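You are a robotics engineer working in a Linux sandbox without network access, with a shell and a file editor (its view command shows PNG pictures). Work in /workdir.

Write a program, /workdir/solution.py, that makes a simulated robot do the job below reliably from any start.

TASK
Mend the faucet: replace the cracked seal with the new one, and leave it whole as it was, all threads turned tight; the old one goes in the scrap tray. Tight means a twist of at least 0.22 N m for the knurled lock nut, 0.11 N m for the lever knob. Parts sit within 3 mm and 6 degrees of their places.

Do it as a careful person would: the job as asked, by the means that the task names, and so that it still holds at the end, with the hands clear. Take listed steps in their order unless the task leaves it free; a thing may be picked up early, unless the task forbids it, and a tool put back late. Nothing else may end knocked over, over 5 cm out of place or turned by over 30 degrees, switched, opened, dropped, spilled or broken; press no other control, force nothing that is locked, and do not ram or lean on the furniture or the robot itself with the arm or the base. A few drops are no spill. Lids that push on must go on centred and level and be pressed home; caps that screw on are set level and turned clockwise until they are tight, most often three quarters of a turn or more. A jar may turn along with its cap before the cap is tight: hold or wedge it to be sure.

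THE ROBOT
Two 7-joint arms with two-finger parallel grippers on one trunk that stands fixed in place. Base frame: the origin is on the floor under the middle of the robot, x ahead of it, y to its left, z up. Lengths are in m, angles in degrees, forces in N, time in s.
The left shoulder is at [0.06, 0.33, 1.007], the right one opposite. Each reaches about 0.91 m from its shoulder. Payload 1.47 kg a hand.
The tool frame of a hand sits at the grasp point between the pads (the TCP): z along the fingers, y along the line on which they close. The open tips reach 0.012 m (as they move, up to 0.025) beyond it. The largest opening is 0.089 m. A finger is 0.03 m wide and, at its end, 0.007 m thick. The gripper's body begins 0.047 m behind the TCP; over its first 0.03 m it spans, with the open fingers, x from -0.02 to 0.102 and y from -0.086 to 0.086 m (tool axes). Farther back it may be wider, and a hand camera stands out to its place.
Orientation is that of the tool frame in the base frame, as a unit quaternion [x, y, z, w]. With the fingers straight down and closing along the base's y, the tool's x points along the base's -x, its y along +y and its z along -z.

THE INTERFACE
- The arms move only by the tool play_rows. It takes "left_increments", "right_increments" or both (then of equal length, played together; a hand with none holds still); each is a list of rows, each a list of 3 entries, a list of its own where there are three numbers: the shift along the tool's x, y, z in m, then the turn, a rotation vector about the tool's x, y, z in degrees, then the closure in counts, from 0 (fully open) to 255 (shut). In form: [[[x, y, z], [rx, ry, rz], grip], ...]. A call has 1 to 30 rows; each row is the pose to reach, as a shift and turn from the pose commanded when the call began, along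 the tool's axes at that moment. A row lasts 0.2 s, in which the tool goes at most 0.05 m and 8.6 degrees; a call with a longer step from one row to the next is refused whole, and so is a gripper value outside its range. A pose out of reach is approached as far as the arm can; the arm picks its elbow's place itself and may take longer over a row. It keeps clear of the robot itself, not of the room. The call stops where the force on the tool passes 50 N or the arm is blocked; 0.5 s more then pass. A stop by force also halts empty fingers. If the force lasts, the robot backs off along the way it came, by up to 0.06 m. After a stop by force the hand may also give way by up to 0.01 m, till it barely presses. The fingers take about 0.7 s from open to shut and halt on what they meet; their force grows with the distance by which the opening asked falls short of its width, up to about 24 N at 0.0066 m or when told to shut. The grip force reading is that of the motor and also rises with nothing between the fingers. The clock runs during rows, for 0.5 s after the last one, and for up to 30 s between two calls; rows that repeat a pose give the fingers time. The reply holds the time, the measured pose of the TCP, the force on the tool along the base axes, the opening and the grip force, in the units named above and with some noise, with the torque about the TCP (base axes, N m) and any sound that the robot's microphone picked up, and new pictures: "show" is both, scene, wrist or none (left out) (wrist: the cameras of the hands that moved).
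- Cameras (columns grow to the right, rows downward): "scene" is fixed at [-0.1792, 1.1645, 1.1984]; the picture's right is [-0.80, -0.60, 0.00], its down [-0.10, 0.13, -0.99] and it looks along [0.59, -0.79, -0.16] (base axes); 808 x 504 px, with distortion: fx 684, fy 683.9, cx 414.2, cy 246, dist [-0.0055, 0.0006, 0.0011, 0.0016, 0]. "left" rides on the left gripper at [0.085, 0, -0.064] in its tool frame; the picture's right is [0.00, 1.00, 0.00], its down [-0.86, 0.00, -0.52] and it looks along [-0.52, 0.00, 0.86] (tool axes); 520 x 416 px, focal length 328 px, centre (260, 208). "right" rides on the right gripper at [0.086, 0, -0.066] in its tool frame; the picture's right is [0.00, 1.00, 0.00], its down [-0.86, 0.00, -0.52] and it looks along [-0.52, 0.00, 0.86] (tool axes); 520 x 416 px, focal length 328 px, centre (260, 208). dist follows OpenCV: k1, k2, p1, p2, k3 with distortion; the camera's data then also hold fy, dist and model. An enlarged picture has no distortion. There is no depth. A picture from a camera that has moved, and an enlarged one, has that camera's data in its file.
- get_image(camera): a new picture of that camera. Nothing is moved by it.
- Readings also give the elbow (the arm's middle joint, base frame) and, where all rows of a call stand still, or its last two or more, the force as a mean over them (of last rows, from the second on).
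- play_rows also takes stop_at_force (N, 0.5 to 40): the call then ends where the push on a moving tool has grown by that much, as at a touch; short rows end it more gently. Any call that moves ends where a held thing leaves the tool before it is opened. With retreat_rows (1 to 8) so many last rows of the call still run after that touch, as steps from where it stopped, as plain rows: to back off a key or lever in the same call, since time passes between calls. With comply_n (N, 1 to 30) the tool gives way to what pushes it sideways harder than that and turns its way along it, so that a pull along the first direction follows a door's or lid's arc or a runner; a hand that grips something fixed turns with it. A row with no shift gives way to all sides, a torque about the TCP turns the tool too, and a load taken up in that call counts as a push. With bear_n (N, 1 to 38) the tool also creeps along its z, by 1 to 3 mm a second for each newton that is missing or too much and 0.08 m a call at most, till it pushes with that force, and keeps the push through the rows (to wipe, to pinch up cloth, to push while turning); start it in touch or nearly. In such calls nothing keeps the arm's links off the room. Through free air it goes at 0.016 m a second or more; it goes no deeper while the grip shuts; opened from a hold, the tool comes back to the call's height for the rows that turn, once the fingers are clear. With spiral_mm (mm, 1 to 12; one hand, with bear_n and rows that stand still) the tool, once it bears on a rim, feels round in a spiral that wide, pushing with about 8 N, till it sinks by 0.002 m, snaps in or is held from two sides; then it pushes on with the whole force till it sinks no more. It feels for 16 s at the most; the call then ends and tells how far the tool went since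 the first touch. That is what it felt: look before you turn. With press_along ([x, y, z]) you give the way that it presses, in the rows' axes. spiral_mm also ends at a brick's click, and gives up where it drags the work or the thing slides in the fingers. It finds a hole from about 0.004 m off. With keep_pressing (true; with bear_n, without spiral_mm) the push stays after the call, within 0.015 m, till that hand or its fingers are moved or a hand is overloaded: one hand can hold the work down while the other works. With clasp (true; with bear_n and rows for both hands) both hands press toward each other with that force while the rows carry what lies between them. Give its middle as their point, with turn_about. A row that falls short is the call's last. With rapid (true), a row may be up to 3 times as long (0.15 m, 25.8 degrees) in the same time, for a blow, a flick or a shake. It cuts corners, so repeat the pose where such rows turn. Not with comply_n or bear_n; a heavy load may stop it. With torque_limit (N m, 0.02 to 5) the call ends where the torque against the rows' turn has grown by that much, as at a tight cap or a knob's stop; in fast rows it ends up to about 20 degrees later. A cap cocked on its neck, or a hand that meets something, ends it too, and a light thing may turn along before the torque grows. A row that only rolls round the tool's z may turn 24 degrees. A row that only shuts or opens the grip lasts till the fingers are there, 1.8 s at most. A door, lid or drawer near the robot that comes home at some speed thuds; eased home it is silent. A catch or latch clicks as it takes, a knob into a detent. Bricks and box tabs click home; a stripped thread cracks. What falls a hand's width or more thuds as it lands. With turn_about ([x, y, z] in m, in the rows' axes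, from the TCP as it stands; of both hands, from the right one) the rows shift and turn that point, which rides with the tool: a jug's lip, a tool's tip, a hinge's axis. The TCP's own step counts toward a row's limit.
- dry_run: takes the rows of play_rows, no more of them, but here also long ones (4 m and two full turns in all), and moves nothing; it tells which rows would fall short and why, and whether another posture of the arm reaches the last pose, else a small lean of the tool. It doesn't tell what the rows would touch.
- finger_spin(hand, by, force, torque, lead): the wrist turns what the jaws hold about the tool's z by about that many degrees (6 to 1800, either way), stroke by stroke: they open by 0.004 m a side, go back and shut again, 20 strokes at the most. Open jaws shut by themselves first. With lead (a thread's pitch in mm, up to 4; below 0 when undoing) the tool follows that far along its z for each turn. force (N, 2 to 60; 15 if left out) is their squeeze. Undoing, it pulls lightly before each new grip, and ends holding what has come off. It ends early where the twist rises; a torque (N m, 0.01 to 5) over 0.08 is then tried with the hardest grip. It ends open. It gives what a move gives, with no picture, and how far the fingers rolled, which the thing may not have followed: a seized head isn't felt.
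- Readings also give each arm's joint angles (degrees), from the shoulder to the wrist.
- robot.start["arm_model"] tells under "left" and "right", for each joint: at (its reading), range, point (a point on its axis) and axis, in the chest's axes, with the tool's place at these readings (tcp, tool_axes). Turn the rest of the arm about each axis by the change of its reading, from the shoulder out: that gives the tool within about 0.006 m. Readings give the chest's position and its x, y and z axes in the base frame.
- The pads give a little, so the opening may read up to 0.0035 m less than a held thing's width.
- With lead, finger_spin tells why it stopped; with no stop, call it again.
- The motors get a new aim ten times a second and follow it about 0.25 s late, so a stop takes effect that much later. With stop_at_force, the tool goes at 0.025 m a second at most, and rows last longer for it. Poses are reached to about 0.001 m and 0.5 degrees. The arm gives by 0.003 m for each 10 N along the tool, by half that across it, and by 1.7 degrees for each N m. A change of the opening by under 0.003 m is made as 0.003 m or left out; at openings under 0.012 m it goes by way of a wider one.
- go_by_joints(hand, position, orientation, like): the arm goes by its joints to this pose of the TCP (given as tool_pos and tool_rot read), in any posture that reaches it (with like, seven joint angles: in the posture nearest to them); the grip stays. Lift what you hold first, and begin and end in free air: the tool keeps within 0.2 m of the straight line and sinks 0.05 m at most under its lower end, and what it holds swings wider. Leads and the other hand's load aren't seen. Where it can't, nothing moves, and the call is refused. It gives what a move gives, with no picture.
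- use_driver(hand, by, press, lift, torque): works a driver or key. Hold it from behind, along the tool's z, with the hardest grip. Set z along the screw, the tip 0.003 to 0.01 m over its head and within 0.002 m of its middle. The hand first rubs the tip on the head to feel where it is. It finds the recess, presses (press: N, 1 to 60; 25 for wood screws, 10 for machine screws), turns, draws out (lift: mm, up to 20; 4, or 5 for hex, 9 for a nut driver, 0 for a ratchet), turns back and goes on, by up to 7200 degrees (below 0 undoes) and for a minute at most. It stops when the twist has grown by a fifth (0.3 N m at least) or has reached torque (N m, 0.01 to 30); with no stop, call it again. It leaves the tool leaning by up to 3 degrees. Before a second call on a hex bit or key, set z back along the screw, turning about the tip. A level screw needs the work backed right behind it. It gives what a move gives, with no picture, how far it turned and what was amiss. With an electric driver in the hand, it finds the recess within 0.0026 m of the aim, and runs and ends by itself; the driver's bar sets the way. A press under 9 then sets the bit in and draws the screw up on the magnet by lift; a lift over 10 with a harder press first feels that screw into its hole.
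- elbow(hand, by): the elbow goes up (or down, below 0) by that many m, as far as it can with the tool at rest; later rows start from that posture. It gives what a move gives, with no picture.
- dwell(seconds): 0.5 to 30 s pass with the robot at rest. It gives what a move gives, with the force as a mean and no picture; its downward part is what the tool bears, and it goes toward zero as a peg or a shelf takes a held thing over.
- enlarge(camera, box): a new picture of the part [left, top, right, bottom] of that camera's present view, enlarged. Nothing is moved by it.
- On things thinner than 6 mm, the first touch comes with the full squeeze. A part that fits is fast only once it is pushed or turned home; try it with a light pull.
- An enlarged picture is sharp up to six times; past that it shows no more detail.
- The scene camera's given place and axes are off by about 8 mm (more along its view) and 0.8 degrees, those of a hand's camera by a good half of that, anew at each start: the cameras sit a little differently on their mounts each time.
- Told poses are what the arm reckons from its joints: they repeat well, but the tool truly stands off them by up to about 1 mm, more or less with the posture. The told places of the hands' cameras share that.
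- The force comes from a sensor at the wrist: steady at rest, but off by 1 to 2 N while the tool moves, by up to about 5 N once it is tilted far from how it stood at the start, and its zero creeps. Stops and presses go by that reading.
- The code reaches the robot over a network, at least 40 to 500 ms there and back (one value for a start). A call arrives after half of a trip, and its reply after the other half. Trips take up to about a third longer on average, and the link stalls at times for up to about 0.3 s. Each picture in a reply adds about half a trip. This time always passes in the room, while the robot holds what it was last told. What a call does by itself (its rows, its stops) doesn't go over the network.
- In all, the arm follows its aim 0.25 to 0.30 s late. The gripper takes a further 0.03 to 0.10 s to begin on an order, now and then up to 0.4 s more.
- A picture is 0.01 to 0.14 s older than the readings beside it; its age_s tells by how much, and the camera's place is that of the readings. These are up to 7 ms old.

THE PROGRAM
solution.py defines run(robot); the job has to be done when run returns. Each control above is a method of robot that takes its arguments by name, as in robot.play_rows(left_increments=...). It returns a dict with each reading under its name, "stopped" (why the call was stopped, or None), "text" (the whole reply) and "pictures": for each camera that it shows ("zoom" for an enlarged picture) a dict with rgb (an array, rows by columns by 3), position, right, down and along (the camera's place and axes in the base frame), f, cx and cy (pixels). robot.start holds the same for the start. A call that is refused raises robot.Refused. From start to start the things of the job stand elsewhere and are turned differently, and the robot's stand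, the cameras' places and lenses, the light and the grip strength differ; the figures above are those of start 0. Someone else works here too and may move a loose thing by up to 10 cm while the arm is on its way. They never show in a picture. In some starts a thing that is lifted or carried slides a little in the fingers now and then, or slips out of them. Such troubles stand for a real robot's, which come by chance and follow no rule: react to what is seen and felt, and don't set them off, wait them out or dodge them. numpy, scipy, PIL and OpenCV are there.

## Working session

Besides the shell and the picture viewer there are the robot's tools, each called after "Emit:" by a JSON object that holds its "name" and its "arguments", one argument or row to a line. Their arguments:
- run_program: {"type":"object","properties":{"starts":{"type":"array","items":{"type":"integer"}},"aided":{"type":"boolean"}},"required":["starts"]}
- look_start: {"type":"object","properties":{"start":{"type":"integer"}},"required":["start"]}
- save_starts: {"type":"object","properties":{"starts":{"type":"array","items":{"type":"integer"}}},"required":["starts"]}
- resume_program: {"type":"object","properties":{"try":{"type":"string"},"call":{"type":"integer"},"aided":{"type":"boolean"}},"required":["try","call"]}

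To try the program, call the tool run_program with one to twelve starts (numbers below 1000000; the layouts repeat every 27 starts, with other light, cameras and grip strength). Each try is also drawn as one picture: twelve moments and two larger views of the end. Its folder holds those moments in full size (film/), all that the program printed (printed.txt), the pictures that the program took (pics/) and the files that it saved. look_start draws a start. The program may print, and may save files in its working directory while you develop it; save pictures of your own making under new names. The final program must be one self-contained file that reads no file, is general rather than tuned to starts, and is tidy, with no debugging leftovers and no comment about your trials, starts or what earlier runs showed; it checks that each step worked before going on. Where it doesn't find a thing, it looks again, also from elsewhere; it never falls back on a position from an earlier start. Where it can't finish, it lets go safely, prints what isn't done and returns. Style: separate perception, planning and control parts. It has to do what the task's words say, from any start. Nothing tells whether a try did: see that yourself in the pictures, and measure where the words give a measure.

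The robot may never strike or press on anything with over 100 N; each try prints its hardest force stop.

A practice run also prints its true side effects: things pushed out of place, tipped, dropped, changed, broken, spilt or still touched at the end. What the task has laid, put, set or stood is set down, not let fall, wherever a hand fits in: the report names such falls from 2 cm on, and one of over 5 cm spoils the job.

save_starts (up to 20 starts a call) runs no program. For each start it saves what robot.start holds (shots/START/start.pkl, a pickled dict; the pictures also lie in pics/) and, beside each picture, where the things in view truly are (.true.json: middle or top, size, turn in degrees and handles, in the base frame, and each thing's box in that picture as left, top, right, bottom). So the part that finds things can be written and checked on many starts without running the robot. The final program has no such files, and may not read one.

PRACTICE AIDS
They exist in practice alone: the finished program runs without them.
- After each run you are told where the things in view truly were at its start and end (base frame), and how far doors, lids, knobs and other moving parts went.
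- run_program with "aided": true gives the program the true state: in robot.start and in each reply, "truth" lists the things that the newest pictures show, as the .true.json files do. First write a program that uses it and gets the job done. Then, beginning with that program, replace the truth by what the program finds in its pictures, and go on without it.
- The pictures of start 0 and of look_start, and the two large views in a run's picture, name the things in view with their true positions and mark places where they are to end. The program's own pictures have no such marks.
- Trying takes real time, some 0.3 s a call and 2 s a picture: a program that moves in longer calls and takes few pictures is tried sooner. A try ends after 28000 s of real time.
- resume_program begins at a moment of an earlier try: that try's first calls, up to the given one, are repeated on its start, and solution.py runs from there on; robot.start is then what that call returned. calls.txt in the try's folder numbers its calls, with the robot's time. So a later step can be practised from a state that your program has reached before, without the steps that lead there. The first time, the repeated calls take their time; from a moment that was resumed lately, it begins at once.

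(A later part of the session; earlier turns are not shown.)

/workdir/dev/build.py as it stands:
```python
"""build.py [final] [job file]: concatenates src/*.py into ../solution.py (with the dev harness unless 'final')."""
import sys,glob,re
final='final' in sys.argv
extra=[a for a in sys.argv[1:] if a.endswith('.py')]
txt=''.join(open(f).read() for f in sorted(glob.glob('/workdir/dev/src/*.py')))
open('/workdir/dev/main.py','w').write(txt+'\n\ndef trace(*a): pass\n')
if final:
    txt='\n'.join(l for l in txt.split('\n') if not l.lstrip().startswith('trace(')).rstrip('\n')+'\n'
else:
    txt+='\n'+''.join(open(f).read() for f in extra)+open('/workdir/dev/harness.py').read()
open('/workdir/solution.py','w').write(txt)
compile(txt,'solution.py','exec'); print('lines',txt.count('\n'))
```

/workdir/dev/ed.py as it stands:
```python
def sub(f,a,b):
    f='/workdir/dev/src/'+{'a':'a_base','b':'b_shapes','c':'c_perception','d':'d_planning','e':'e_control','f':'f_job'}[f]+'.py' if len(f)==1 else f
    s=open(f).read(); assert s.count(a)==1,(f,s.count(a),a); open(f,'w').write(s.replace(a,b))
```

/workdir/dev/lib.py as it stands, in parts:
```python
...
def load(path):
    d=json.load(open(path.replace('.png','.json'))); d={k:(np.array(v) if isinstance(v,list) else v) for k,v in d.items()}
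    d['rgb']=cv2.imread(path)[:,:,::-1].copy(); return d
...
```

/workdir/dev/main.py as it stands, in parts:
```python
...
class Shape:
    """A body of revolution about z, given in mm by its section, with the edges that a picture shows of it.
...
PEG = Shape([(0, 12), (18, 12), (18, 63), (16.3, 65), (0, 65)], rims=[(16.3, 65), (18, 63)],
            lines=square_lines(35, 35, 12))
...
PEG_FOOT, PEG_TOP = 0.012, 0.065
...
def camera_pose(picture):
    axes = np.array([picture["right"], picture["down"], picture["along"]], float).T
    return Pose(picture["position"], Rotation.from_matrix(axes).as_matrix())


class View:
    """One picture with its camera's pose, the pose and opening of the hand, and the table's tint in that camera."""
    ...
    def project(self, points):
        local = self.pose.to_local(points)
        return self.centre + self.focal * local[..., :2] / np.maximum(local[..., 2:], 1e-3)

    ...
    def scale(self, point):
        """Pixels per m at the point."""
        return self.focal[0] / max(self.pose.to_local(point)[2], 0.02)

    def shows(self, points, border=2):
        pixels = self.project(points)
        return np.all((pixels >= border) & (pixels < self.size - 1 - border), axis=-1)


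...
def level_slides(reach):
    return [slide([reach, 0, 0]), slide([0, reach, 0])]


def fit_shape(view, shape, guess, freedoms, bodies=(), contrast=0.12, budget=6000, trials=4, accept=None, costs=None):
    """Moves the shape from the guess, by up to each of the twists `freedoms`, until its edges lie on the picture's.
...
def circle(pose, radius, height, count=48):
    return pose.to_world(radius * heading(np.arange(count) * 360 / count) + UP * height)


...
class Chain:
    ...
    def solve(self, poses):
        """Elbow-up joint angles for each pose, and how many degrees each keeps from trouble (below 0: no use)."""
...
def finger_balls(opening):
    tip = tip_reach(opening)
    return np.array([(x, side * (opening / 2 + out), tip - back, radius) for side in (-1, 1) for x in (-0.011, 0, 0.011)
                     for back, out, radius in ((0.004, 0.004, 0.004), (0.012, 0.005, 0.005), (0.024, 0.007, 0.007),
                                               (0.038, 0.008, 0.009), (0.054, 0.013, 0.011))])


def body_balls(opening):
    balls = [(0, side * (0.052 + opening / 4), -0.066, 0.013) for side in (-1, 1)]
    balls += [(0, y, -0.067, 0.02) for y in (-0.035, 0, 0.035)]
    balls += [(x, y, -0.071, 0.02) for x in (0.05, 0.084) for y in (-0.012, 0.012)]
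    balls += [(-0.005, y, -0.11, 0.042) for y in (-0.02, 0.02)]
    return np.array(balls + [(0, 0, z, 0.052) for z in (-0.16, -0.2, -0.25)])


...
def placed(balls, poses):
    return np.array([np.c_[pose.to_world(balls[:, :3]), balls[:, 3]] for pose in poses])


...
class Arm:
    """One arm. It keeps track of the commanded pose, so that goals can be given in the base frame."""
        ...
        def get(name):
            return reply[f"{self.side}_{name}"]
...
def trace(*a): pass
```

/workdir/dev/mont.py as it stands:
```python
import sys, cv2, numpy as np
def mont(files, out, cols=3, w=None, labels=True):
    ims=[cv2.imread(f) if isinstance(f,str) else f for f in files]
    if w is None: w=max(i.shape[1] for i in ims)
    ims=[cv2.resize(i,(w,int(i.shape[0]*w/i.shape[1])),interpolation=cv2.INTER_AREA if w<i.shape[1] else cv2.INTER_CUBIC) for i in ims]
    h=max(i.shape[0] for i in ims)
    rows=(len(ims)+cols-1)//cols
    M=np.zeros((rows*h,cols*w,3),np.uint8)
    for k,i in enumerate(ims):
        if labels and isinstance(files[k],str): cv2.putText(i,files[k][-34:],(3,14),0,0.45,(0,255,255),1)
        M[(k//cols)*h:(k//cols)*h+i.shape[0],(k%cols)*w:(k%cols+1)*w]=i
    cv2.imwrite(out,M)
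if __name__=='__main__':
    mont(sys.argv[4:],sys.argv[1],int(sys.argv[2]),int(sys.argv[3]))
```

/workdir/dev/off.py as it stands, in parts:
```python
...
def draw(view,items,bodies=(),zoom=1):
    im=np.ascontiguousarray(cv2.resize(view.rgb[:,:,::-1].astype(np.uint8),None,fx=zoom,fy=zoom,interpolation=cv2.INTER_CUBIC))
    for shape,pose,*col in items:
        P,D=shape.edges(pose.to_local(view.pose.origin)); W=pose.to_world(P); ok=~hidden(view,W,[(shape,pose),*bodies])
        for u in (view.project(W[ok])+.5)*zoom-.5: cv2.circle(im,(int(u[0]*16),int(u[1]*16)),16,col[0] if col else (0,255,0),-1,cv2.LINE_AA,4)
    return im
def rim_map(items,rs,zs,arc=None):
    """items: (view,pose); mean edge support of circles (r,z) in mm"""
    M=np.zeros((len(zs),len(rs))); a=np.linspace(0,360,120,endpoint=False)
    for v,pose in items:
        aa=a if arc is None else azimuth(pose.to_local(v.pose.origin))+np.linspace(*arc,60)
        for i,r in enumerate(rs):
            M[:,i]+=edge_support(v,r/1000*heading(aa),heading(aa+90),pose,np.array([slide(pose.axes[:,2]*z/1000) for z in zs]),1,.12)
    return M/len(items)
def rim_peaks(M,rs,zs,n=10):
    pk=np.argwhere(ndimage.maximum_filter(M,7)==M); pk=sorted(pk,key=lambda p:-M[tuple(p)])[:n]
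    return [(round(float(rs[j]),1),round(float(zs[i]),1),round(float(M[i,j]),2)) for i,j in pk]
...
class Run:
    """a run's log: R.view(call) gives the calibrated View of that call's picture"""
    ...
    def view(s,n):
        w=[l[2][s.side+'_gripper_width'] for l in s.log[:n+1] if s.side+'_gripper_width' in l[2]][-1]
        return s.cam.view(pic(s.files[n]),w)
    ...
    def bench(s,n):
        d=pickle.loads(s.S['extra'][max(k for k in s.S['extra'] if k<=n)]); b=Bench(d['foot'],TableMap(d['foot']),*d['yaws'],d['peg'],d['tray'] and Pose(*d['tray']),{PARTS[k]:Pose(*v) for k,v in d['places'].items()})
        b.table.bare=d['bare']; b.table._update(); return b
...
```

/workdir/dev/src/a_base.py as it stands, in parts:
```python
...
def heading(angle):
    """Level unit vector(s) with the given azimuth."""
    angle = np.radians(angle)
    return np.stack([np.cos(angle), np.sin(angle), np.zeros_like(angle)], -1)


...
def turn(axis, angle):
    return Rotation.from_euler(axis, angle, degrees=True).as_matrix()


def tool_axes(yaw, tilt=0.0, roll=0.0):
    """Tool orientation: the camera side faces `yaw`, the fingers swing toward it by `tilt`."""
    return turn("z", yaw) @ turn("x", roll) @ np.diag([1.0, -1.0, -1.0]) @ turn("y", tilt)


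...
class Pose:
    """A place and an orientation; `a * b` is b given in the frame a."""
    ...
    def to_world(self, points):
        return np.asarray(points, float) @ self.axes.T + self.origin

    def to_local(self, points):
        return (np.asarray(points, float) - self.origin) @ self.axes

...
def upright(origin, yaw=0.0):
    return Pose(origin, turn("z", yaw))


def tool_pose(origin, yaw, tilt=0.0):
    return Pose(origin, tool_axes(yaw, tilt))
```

View /workdir/dev/m.png

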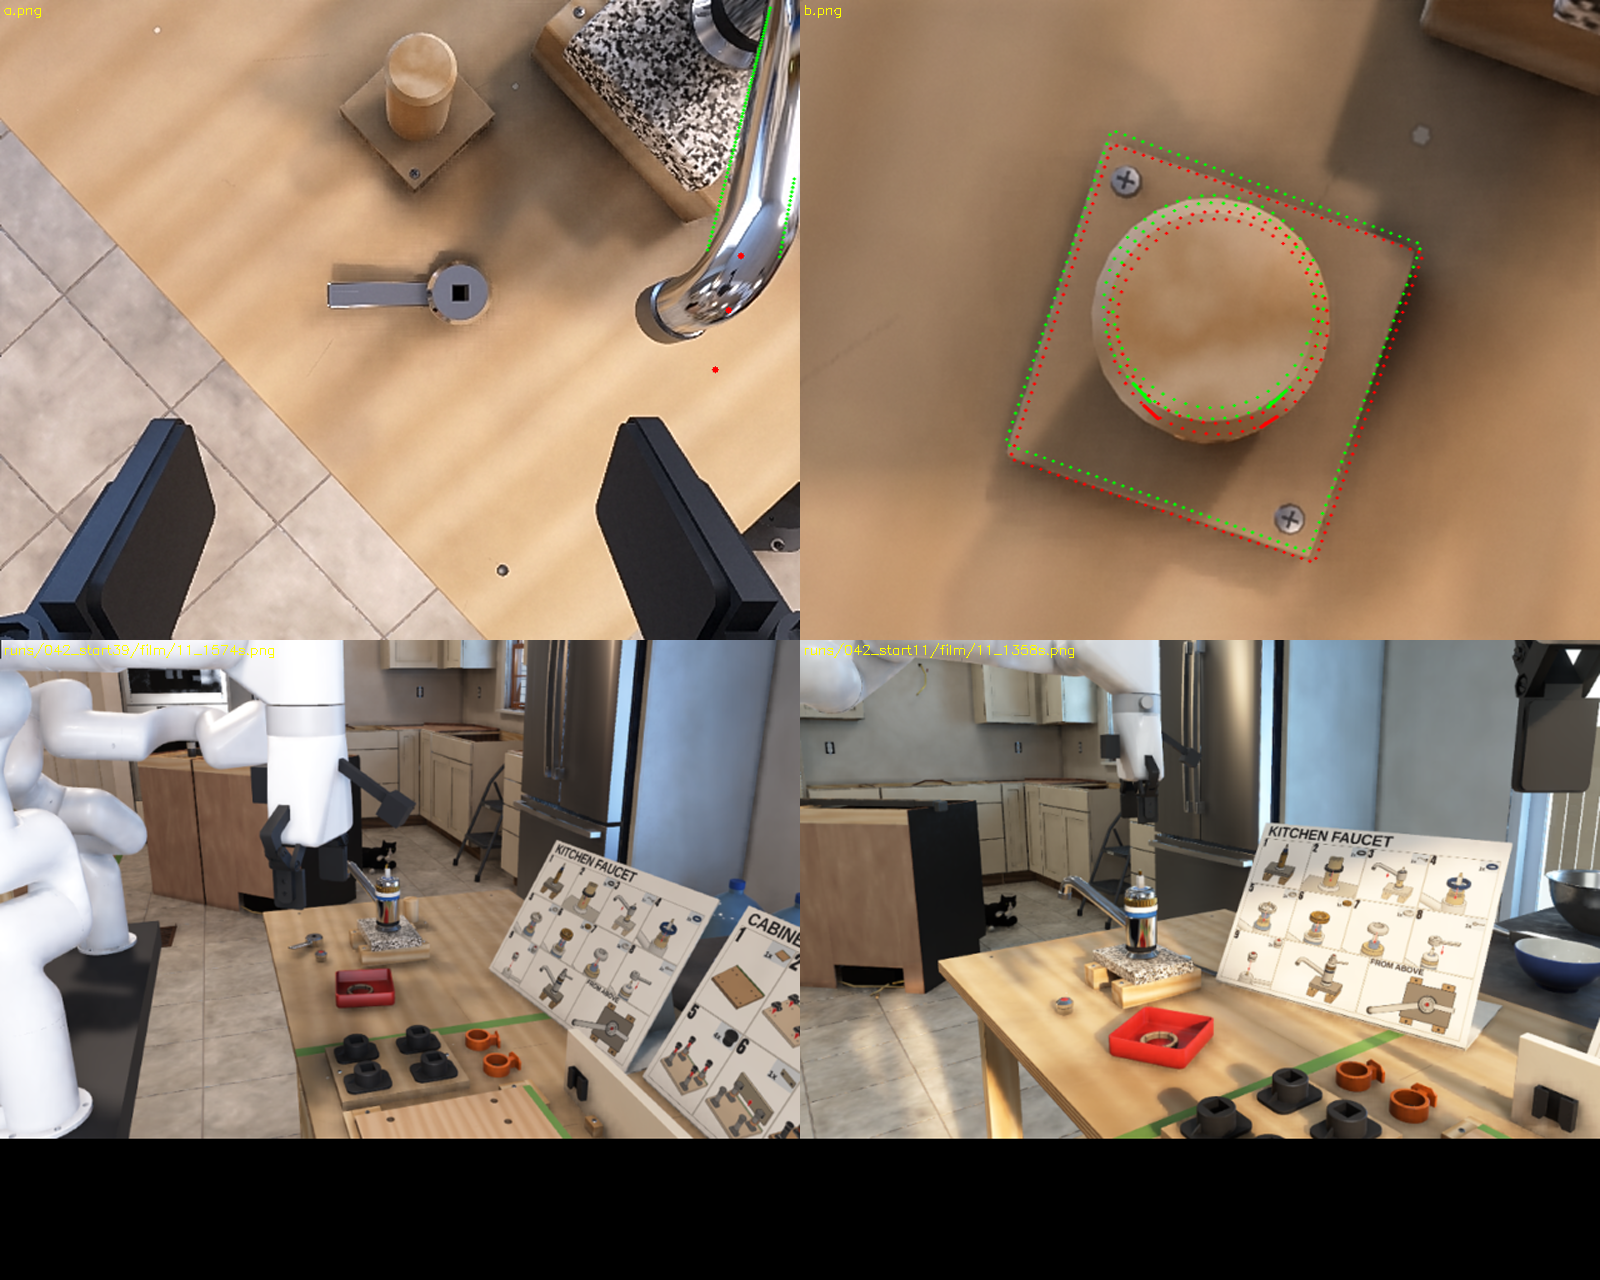

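```bash
cd /workdir/dev; cat > t_peg.py <<'E'
from off import *
items=[]
for d in sorted(glob.glob('../runs/04[02]_start*')):
    name=d.split('/')[-1]; R=Run(name); t=open(d+'/trace.txt').read()
    m=re.search(r'\[(\d+) \d+s\] peg <\[(.*?)\] yaw (\S+)',t); n=int(m[1]); b=R.bench(n)
    yaw=round(b.yaw/45)*45
    true=upright(b.foot,yaw).to_world([-0.150,0.095,0])
    items.append((name,R.view(n),upright(true,yaw),np.array(m[2].split(),float),b.yaw))
pickle.dump(items,open('pegs.pkl','wb'))
rs=np.arange(14,23,.2); zs=np.arange(50,90,.5)
M=rim_map([(v,p) for _,v,p,_,_ in items],rs,zs); print(rim_peaks(M,rs,zs))
zs2=np.arange(6,20,.5); M2=rim_map([(v,p) for _,v,p,_,_ in items],rs,zs2,arc=(-60,60)); print(rim_peaks(M2,rs,zs2))
for name,v,p,e,_ in items: print(name,(v.pose.origin-p.origin).round(3),((e-p.origin)*1000).round(1))
for i,k in enumerate((0,5,6,9,12,16)):
    cv2.imwrite(f'p{i}.png',draw(items[k][1],[(PEG,items[k][2])]))
E
python3 t_peg.py; python3 mont.py m.png 3 520 p0.png p1.png p2.png p3.png p4.png p5.png
```

```text
[(19.2, 65.5, 0.54), (16.0, 69.0, 0.39), (16.2, 78.5, 0.35), (19.4, 53.5, 0.29), (21.4, 67.0, 0.11), (21.2, 89.5, 0.09), (22.0, 86.5, 0.09), (22.2, 76.5, 0.09)]
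[(19.4, 19.5, 0.36), (15.0, 19.5, 0.28), (22.8, 14.5, 0.17)]
040_start0 [-0.016  0.011  0.241] [ 0.2 -0.1  0. ]
040_start1 [-0.005  0.018  0.226] [0.  1.2 0. ]
040_start10 [-0.003  0.024  0.228] [0.2 2.1 0. ]
040_start11 [-0.007  0.02   0.236] [0.6 1.3 0. ]
040_start12 [-0.003  0.021  0.23 ] [0.1 1.  0. ]
040_start13 [0.004 0.021 0.222] [0.5 0.6 0. ]
040_start2 [-0.017 -0.017  0.231] [-0.7 -0.7  0. ]
040_start4 [-0.009  0.02   0.234] [ 0.1 -0.4  0. ]
040_start5 [-0.003  0.019  0.232] [-0.1  1.   0. ]
040_start7 [0.001 0.019 0.223] [ 0.4 -0.6  0. ]
040_start8 [-0.009  0.024  0.229] [-0.2  0.4  0. ]
040_start9 [-0.018  0.008  0.228] [1.1 0.1 0. ]
042_start10 [-0.006  0.022  0.229] [ 0.9 -2.1  0. ]
042_start11 [-0.008  0.021  0.236] [0.6 1.2 0. ]
042_start13 [0.001 0.022 0.223] [0.5 0.9 0. ]
042_start27 [-0.018  0.004  0.234] [ 0.3 -0.2  0. ]
042_start28 [-0.006  0.018  0.223] [ 0.2 -0.1  0. ]
042_start29 [-0.012  0.014  0.234] [0. 0. 0.]
042_start30 [-0.02  -0.011  0.238] [-0.6 -1.1  0. ]
042_start31 [-0.009  0.017  0.225] [-0.4 -0.1  0. ]
042_start32 [-0.008  0.021  0.24 ] [-0.   1.5  0. ]
042_start33 [-0.008  0.019  0.23 ] [-0.3  1.1  0. ]
042_start39 [-0.002  0.022  0.233] [0.1 1.1 0. ]
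042_start8 [-0.008  0.024  0.23 ] [0.6 0.  0. ]
```

View /workdir/dev/m.png

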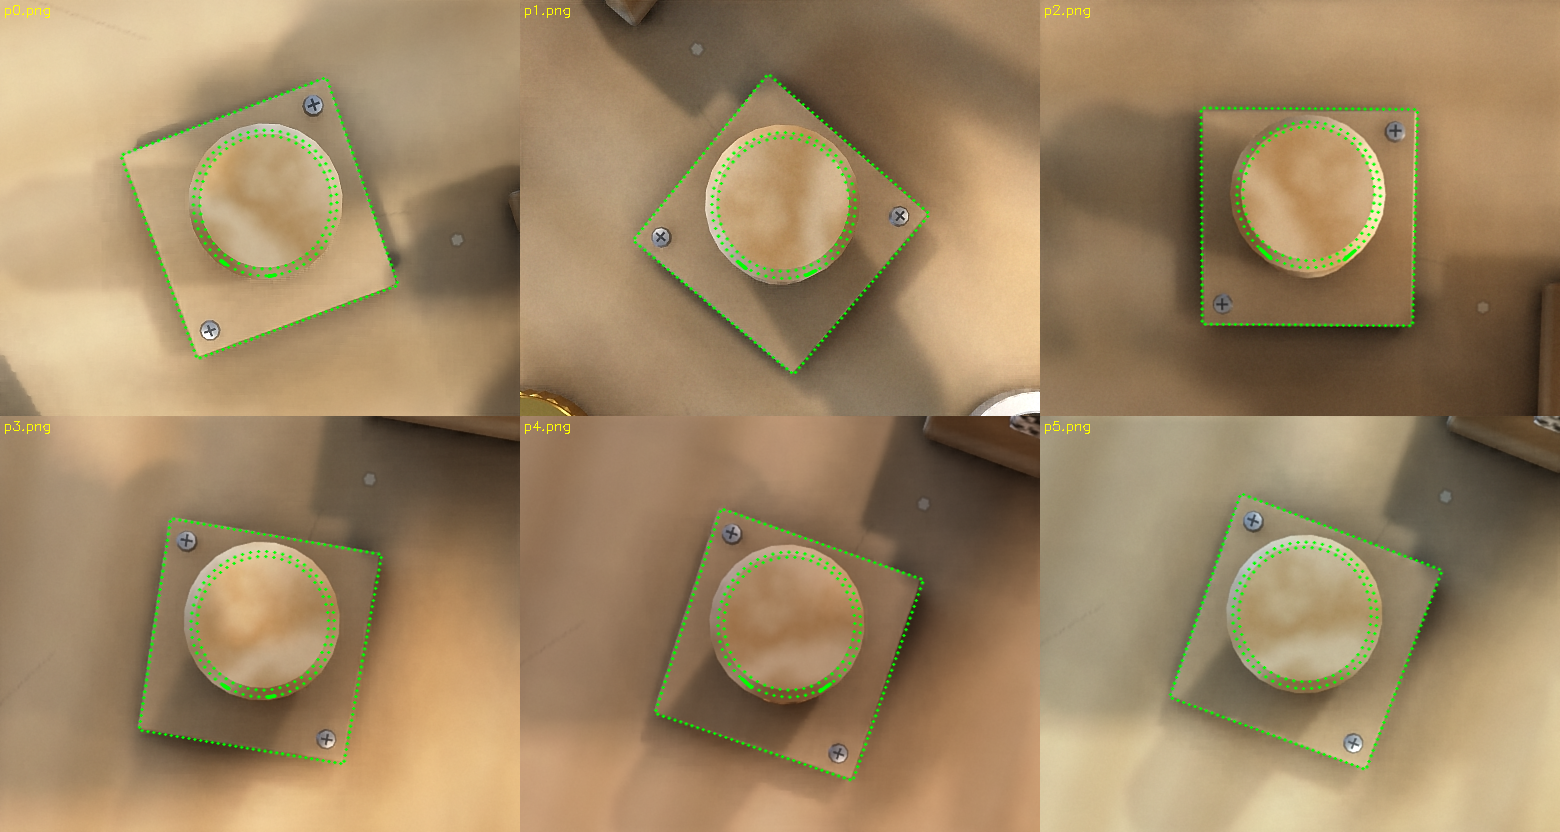

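```bash
cd /workdir/dev; python3 - <<'E'
from ed import sub
sub('b','''PEG = Shape([(0, 12), (18, 12), (18, 63), (16.3, 65), (0, 65)], rims=[(16.3, 65), (18, 63)],''','''PEG = Shape([(0, 12), (19.1, 12), (19.1, 65.5), (16, 69), (0, 69)], rims=[(16, 69), (19.2, 65.5)],''')
sub('b','PEG_FOOT, PEG_TOP = 0.012, 0.065','PEG_FOOT, PEG_TOP = 0.012, 0.069')
sub('d','(peg, 0, 0, 0, 0, 0.018, PEG_TOP)','(peg, 0, 0, 0, 0, 0.019, PEG_TOP)')
E
python3 build.py; python3 - <<'E'
from off import *
for name,v,p,e,yaw in pickle.load(open('pegs.pkl','rb')):
    f=fit_shape(v,PEG,upright(p.origin+[.004,-.003,0],yaw),level_slides(.02),contrast=.06)
    print(name,((e-p.origin)*1000).round(1)[:2],((f.pose.origin-p.origin)*1000).round(1)[:2],round(f.score,2))
# spout outline from the side
import json
for s in (0,2,6):
    d=pickle.load(open(f'/workdir/shots/{s}/start.pkl','rb')); t=json.load(open(glob.glob(f'/workdir/shots/{s}/pics/*scene*.true.json')[0]))
    t=t if isinstance(t,list) else t.get('things',t)
    print([x for x in t if 'spout' in x['name'] or 'faucet lever' in x['name'] or 'leaflet' in x['name']])
E
```

```text
lines 2097
040_start0 [ 0.2 -0.1] [ 0.2 -0.1] 0.64
040_start1 [0.  1.2] [0.1 0.1] 0.7
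040_start10 [0.2 2.1] [0.2 0.3] 0.61
040_start11 [0.6 1.3] [0.7 0.1] 0.66
040_start12 [0.1 1. ] [ 0.1 -0.2] 0.67
040_start13 [0.5 0.6] [ 0.4 -0.1] 0.75
040_start2 [-0.7 -0.7] [-0.3 -0.2] 0.75
040_start4 [ 0.1 -0.4] [ 0.1 -0.2] 0.65
040_start5 [-0.1  1. ] [ 0.  -0.2] 0.59
040_start7 [ 0.4 -0.6] [ 0.5 -0.5] 0.64
040_start8 [-0.2  0.4] [-0.3 -0.2] 0.67
040_start9 [1.1 0.1] [1.  0.3] 0.59
042_start10 [ 0.9 -2.1] [0.7 0.1] 0.59
042_start11 [0.6 1.2] [ 0.8 -0. ] 0.66
042_start13 [0.5 0.9] [0.4 0.3] 0.75
042_start27 [ 0.3 -0.2] [ 0.1 -0.2] 0.65
042_start28 [ 0.2 -0.1] [0.1 0. ] 0.68
042_start29 [0. 0.] [0.  0.1] 0.77
042_start30 [-0.6 -1.1] [ 0.1 -0.4] 0.71
042_start31 [-0.4 -0.1] [-0.1 -0.5] 0.68
042_start32 [-0.   1.5] [0.2 0.1] 0.65
042_start33 [-0.3  1.1] [0.1 0.5] 0.67
042_start39 [0.1 1.1] [0.1 0.1] 0.71
042_start8 [0.6 0. ] [ 0.1 -0.3] 0.69
[{'name': 'swivel spout', 'centre': [0.641, 0.338, 0.868], 'size': [0.218, 0.051, 0.102], 'yaw': -70.0, 'tilt': 0, 'foot_top_z': [0.817, 0.919], 'box': [292, 316, 359, 353]}, {'name': 'faucet lever', 'centre': [0.67, 0.229, 0.923], 'size': [0.102, 0.039, 0.022], 'yaw': -90.0, 'tilt': 0, 'foot_top_z': [0.912, 0.934], 'box': [332, 279, 375, 301]}]
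[{'name': 'swivel spout', 'centre': [0.568, 0.198, 0.868], 'size': [0.218, 0.051, 0.102], 'yaw': -25.0, 'tilt': 0, 'foot_top_z': [0.817, 0.919], 'box': [254, 277, 369, 389]}, {'name': 'faucet lever', 'centre': [0.666, 0.14, 0.923], 'size': [0.102, 0.039, 0.022], 'yaw': -45.0, 'tilt': 0, 'foot_top_z': [0.912, 0.934], 'box': [329, 228, 398, 282]}]
[{'name': 'swivel spout', 'centre': [0.641, 0.238, 0.868], 'size': [0.218, 0.051, 0.102], 'yaw': -70.0, 'tilt': 0, 'foot_top_z': [0.817, 0.919], 'box': [237, 350, 355, 402]}, {'name': 'faucet lever', 'centre': [0.67, 0.129, 0.923], 'size': [0.102, 0.039, 0.022], 'yaw': -90.0, 'tilt': 0, 'foot_top_z': [0.912, 0.934], 'box': [317, 295, 384, 325]}]
```

```bash
cd /workdir/dev; cat > t_body.py <<'E'
from off import *
ims=[]
for s in (0,6,2):
    d=pickle.load(open(f'/workdir/shots/{s}/start.pkl','rb')); p=d['pictures']['scene']; v=View(p,camera_pose(p))
    for side in ('left','right'):
        tool=Pose(d[side+'_tool_pos'],Rotation.from_quat(d[side+'_tool_rot']).as_matrix())
        c=v.project(tool.to_world([0,0,-.08])); 
        if not v.shows(tool.to_world([0,0,-.08])): continue
        Z=4; im=cv2.resize(v.rgb[:,:,::-1].astype(np.uint8),None,fx=Z,fy=Z,interpolation=cv2.INTER_CUBIC)
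        for b in placed(np.vstack([body_balls(.0888),finger_balls(.0888)]),[tool])[0]:
            u=(v.project(b[:3])+.5)*Z; cv2.circle(im,(int(u[0]),int(u[1])),int(b[3]*v.scale(b[:3])*Z),(0,255,0),1)
        im=cv2.copyMakeBorder(im,500,500,500,500,0); x,y=(c*Z+500).astype(int)
        cv2.imwrite(f'b{len(ims)}.png',im[y-380:y+380,x-380:x+380]); ims.append(f'b{len(ims)}.png'); print(s,side,tool.to_local(v.pose.origin))
print(ims)
E
python3 t_body.py; python3 mont.py m.png 3 600 b0.png b1.png b2.png
```

```text
0 left [ 0.5168  0.8479 -0.0242]
0 right [0.4985 1.1899 0.0355]
6 left [0.3529 0.4621 0.0089]
6 right [0.3418 0.8101 0.0584]
2 left [-0.0282 -0.227  -0.6144]
2 right [ 0.0348  0.0925 -0.6039]
['b0.png', 'b1.png', 'b2.png', 'b3.png', 'b4.png', 'b5.png']
```

View /workdir/dev/m.png

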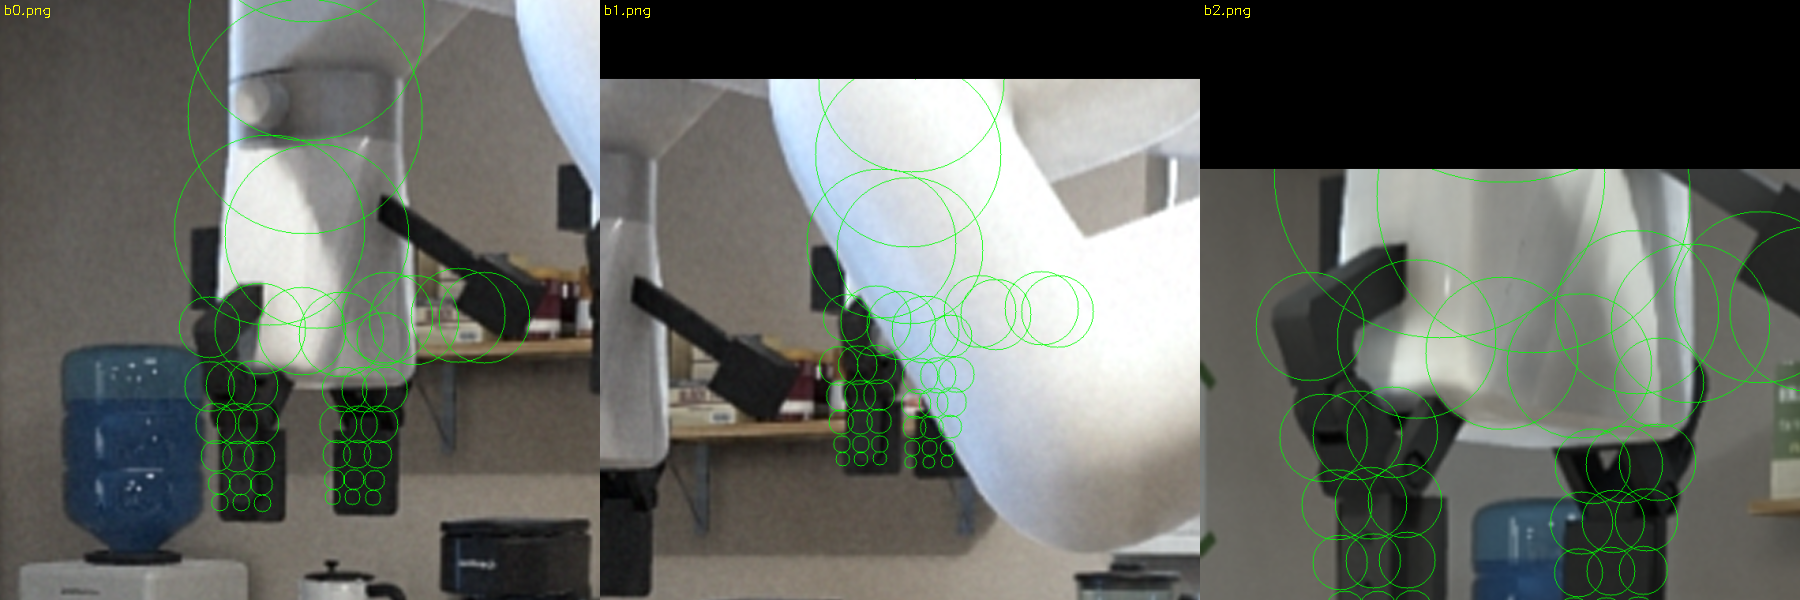

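```bash
cd /workdir/dev
python3 - <<'E'
from ed import sub
sub('d','''    balls += [(-0.005, y, -0.11, 0.042) for y in (-0.02, 0.02)]
''','''    balls += [(-0.045, y, z, 0.014) for y in (-0.008, 0.008) for z in (-0.091, -0.108)]
    balls += [(-0.005, y, -0.11, 0.042) for y in (-0.02, 0.02)]
''')
E
python3 build.py; python3 - <<'E'
from off import *
import types
d=pickle.load(open('/workdir/shots/0/start.pkl','rb'))
L,R=[Arm(types.SimpleNamespace(start=d),s) for s in ('left','right')]
print(R.chain.limits.tolist(), R.chain.shoulder)
for P in ([.5,0,.99],[.5,-.05,.99],[.48,0,.94]):
  for toward in (60,75,90,110):
    out=[]
    for k in (0,90,-90,180):
        j,m=R.chain.solve([Pose(np.array(P)-.05*heading(toward),tool_axes(toward,90)@turn('z',k))]); out.append(f'{j[0].round()} {m[0]:.0f}')
    print(P,toward,' | '.join(out))
    j,m=L.chain.solve([tool_pose(P,toward),tool_pose(P,toward+180)]); print('     left',j.round().tolist(),m.round())
for s in range(0,14):
    try: d=pickle.load(open(f'/workdir/shots/{s}/start.pkl','rb')); print(s,d['chest position'],end='; ')
    except Exception: pass
R=Run('042_start11'); cv2.imwrite('a.png',R.view(160).rgb[:,:,::-1]); cv2.imwrite('b.png',R.view(161).rgb[:,:,::-1])
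E
python3 mont.py m.png 2 700 a.png b.png
```

```text
lines 2098
[[-175.0, 175.0], [-116.0, 118.0], [-175.0, 175.0], [-3.0, 181.0], [-175.0, 175.0], [-95.0, 178.0], [-175.0, 175.0]] [ 0.0598 -0.33    1.007 ]
[0.5, 0, 0.99] 60 [  18.   -5.   -0.  152.  133.   66. -156.] 4 | [ 18.  -5.  -0. 152. 133.  66. -66.] 14 | [  18.   -5.   -0.  152.  133.   66. -246.] -86 | [ 18.  -5.  -0. 152. 133.  66.  24.] 14
     left [[37.0, 15.0, 0.0, 95.0, 0.0, 71.0, 97.0], [37.0, 15.0, 0.0, 95.0, 0.0, 71.0, -83.0]] [51. 51.]
[0.5, 0, 0.99] 75 [   9.    4.   -0.  142.  111.   77. -148.] 12 | [  9.   4.   0. 142. 111.  77. -58.] 24 | [   9.    4.   -0.  142.  111.   77. -238.] -78 | [  9.   4.  -0. 142. 111.  77.  32.] 24
     left [[37.0, 15.0, 0.0, 95.0, 0.0, 71.0, 112.0], [37.0, 15.0, 0.0, 95.0, 0.0, 71.0, -68.0]] [48. 51.]
[0.5, 0, 0.99] 90 [   5.   15.    0.  128.   94.   87. -143.] 17 | [  5.  15.   0. 128.  94.  87. -53.] 38 | [   5.   15.    0.  128.   94.   87. -233.] -73 | [  5.  15.   0. 128.  94.  87.  37.] 38
     left [[37.0, 15.0, 0.0, 95.0, 0.0, 71.0, 127.0], [37.0, 15.0, 0.0, 95.0, 0.0, 71.0, -53.0]] [33. 51.]
[0.5, 0, 0.99] 110 [   4.   31.    0.  104.   78.  101. -136.] 24 | [  4.  31.   0. 104.  78. 101. -46.] 62 | [   4.   31.    0.  104.   78.  101. -226.] -66 | [  4.  31.   0. 104.  78. 101.  44.] 62
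     left [[37.0, 15.0, 0.0, 95.0, 0.0, 71.0, 147.0], [37.0, 15.0, 0.0, 95.0, 0.0, 71.0, -33.0]] [13. 51.]
[0.5, -0.05, 0.99] 60 [   9.   -7.   -0.  155.  124.   70. -153.] 7 | [  9.  -7.  -0. 155. 124.  70. -63.] 11 | [   9.   -7.   -0.  155.  124.   70. -243.] -83 | [  9.  -7.  -0. 155. 124.  70.  27.] 11
     left [[41.0, 21.0, 0.0, 85.0, 0.0, 73.0, 101.0], [41.0, 21.0, 0.0, 85.0, 0.0, 73.0, -79.0]] [53. 53.]
[0.5, -0.05, 0.99] 75 [   1.    3.   -0.  143.  103.   81. -147.] 13 | [  1.   3.   0. 143. 103.  81. -57.] 23 | [   1.    3.   -0.  143.  103.   81. -237.] -77 | [  1.   3.  -0. 143. 103.  81.  33.] 23
     left [[41.0, 21.0, 0.0, 85.0, 0.0, 73.0, 116.0], [41.0, 21.0, 0.0, 85.0, 0.0, 73.0, -64.0]] [44. 53.]
[0.5, -0.05, 0.99] 90 [  -2.   15.    0.  128.   88.   91. -143.] 17 | [ -2.  15.   0. 128.  88.  91. -53.] 38 | [  -2.   15.   -0.  128.   88.   91. -233.] -73 | [ -2.  15.   0. 128.  88.  91.  37.] 38
     left [[41.0, 21.0, 0.0, 85.0, 0.0, 73.0, 131.0], [41.0, 21.0, 0.0, 85.0, 0.0, 73.0, -49.0]] [29. 53.]
[0.5, -0.05, 0.99] 110 [  -2.   31.    0.  104.   74.  105. -137.] 23 | [ -2.  31.   0. 104.  74. 105. -47.] 58 | [  -2.   31.    0.  104.   74.  105. -227.] -67 | [ -2.  31.   0. 104.  74. 105.  43.] 58
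     left [[41.0, 21.0, 0.0, 85.0, 0.0, 73.0, 151.0], [41.0, 21.0, 0.0, 85.0, 0.0, 73.0, -29.0]] [ 9. 53.]
[0.48, 0, 0.94] 60 [  18.    2.   -0.  155.  136.   73. -164.] -4 | [ 18.   2.   0. 155. 136.  73. -74.] 11 | [ 16.  37.  -0. 146. -45. -92. -92.] -112 | [ 18.   2.  -0. 155. 136.  73.  16.] 11
     left [[38.0, 14.0, 0.0, 105.0, 0.0, 62.0, 98.0], [38.0, 14.0, 0.0, 105.0, 0.0, 62.0, -82.0]] [42. 42.]
[0.48, 0, 0.94] 75 [   9.   10.   -0.  145.  112.   80. -157.] 3 | [  9.  10.   0. 145. 112.  80. -67.] 21 | [   9.   10.   -0.  145.  112.   80. -247.] -87 | [  9.  10.  -0. 145. 112.  80.  23.] 21
     left [[38.0, 14.0, 0.0, 105.0, 0.0, 62.0, 113.0], [38.0, 14.0, 0.0, 105.0, 0.0, 62.0, -67.0]] [42. 42.]
[0.48, 0, 0.94] 90 [   5.   20.    0.  131.   94.   88. -150.] 10 | [  5.  20.   0. 131.  94.  88. -60.] 35 | [   5.   20.    0.  131.   94.   88. -240.] -80 | [  5.  20.   0. 131.  94.  88.  30.] 35
     left [[38.0, 14.0, 0.0, 105.0, 0.0, 62.0, 128.0], [38.0, 14.0, 0.0, 105.0, 0.0, 62.0, -52.0]] [32. 42.]
[0.48, 0, 0.94] 110 [   4.   34.    0.  108.   78.  100. -143.] 17 | [  4.  34.   0. 108.  78. 100. -53.] 58 | [   4.   34.    0.  108.   77.  100. -233.] -73 | [  4.  34.   0. 108.  77. 100.  37.] 58
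     left [[38.0, 14.0, 0.0, 105.0, 0.0, 62.0, 148.0], [38.0, 14.0, 0.0, 105.0, 0.0, 62.0, -32.0]] [12. 42.]
0 [-0.0002, -0.0, 1.007]; 1 [0.0, -0.0003, 1.0071]; 2 [-0.0001, 0.0001, 1.007]; 3 [-0.0, 0.0001, 1.0069]; 4 [0.0, -0.0, 1.007]; 5 [0.0001, 0.0001, 1.007]; 6 [0.0003, 0.0001, 1.0069]; 7 [-0.0, 0.0002, 1.0069]; 8 [-0.0001, -0.0, 1.0071]; 9 [0.0001, 0.0, 1.007]; 10 [-0.0, 0.0001, 1.0072]; 11 [-0.0002, -0.0001, 1.0068]; 12 [-0.0001, 0.0, 1.0068]; 13 [0.0001, 0.0001, 1.0071]; [ WARN:0@0.896] global loadsave.cpp:1063 imwrite_ Unsupported depth image for selected encoder is fallbacked to CV_8U.
```

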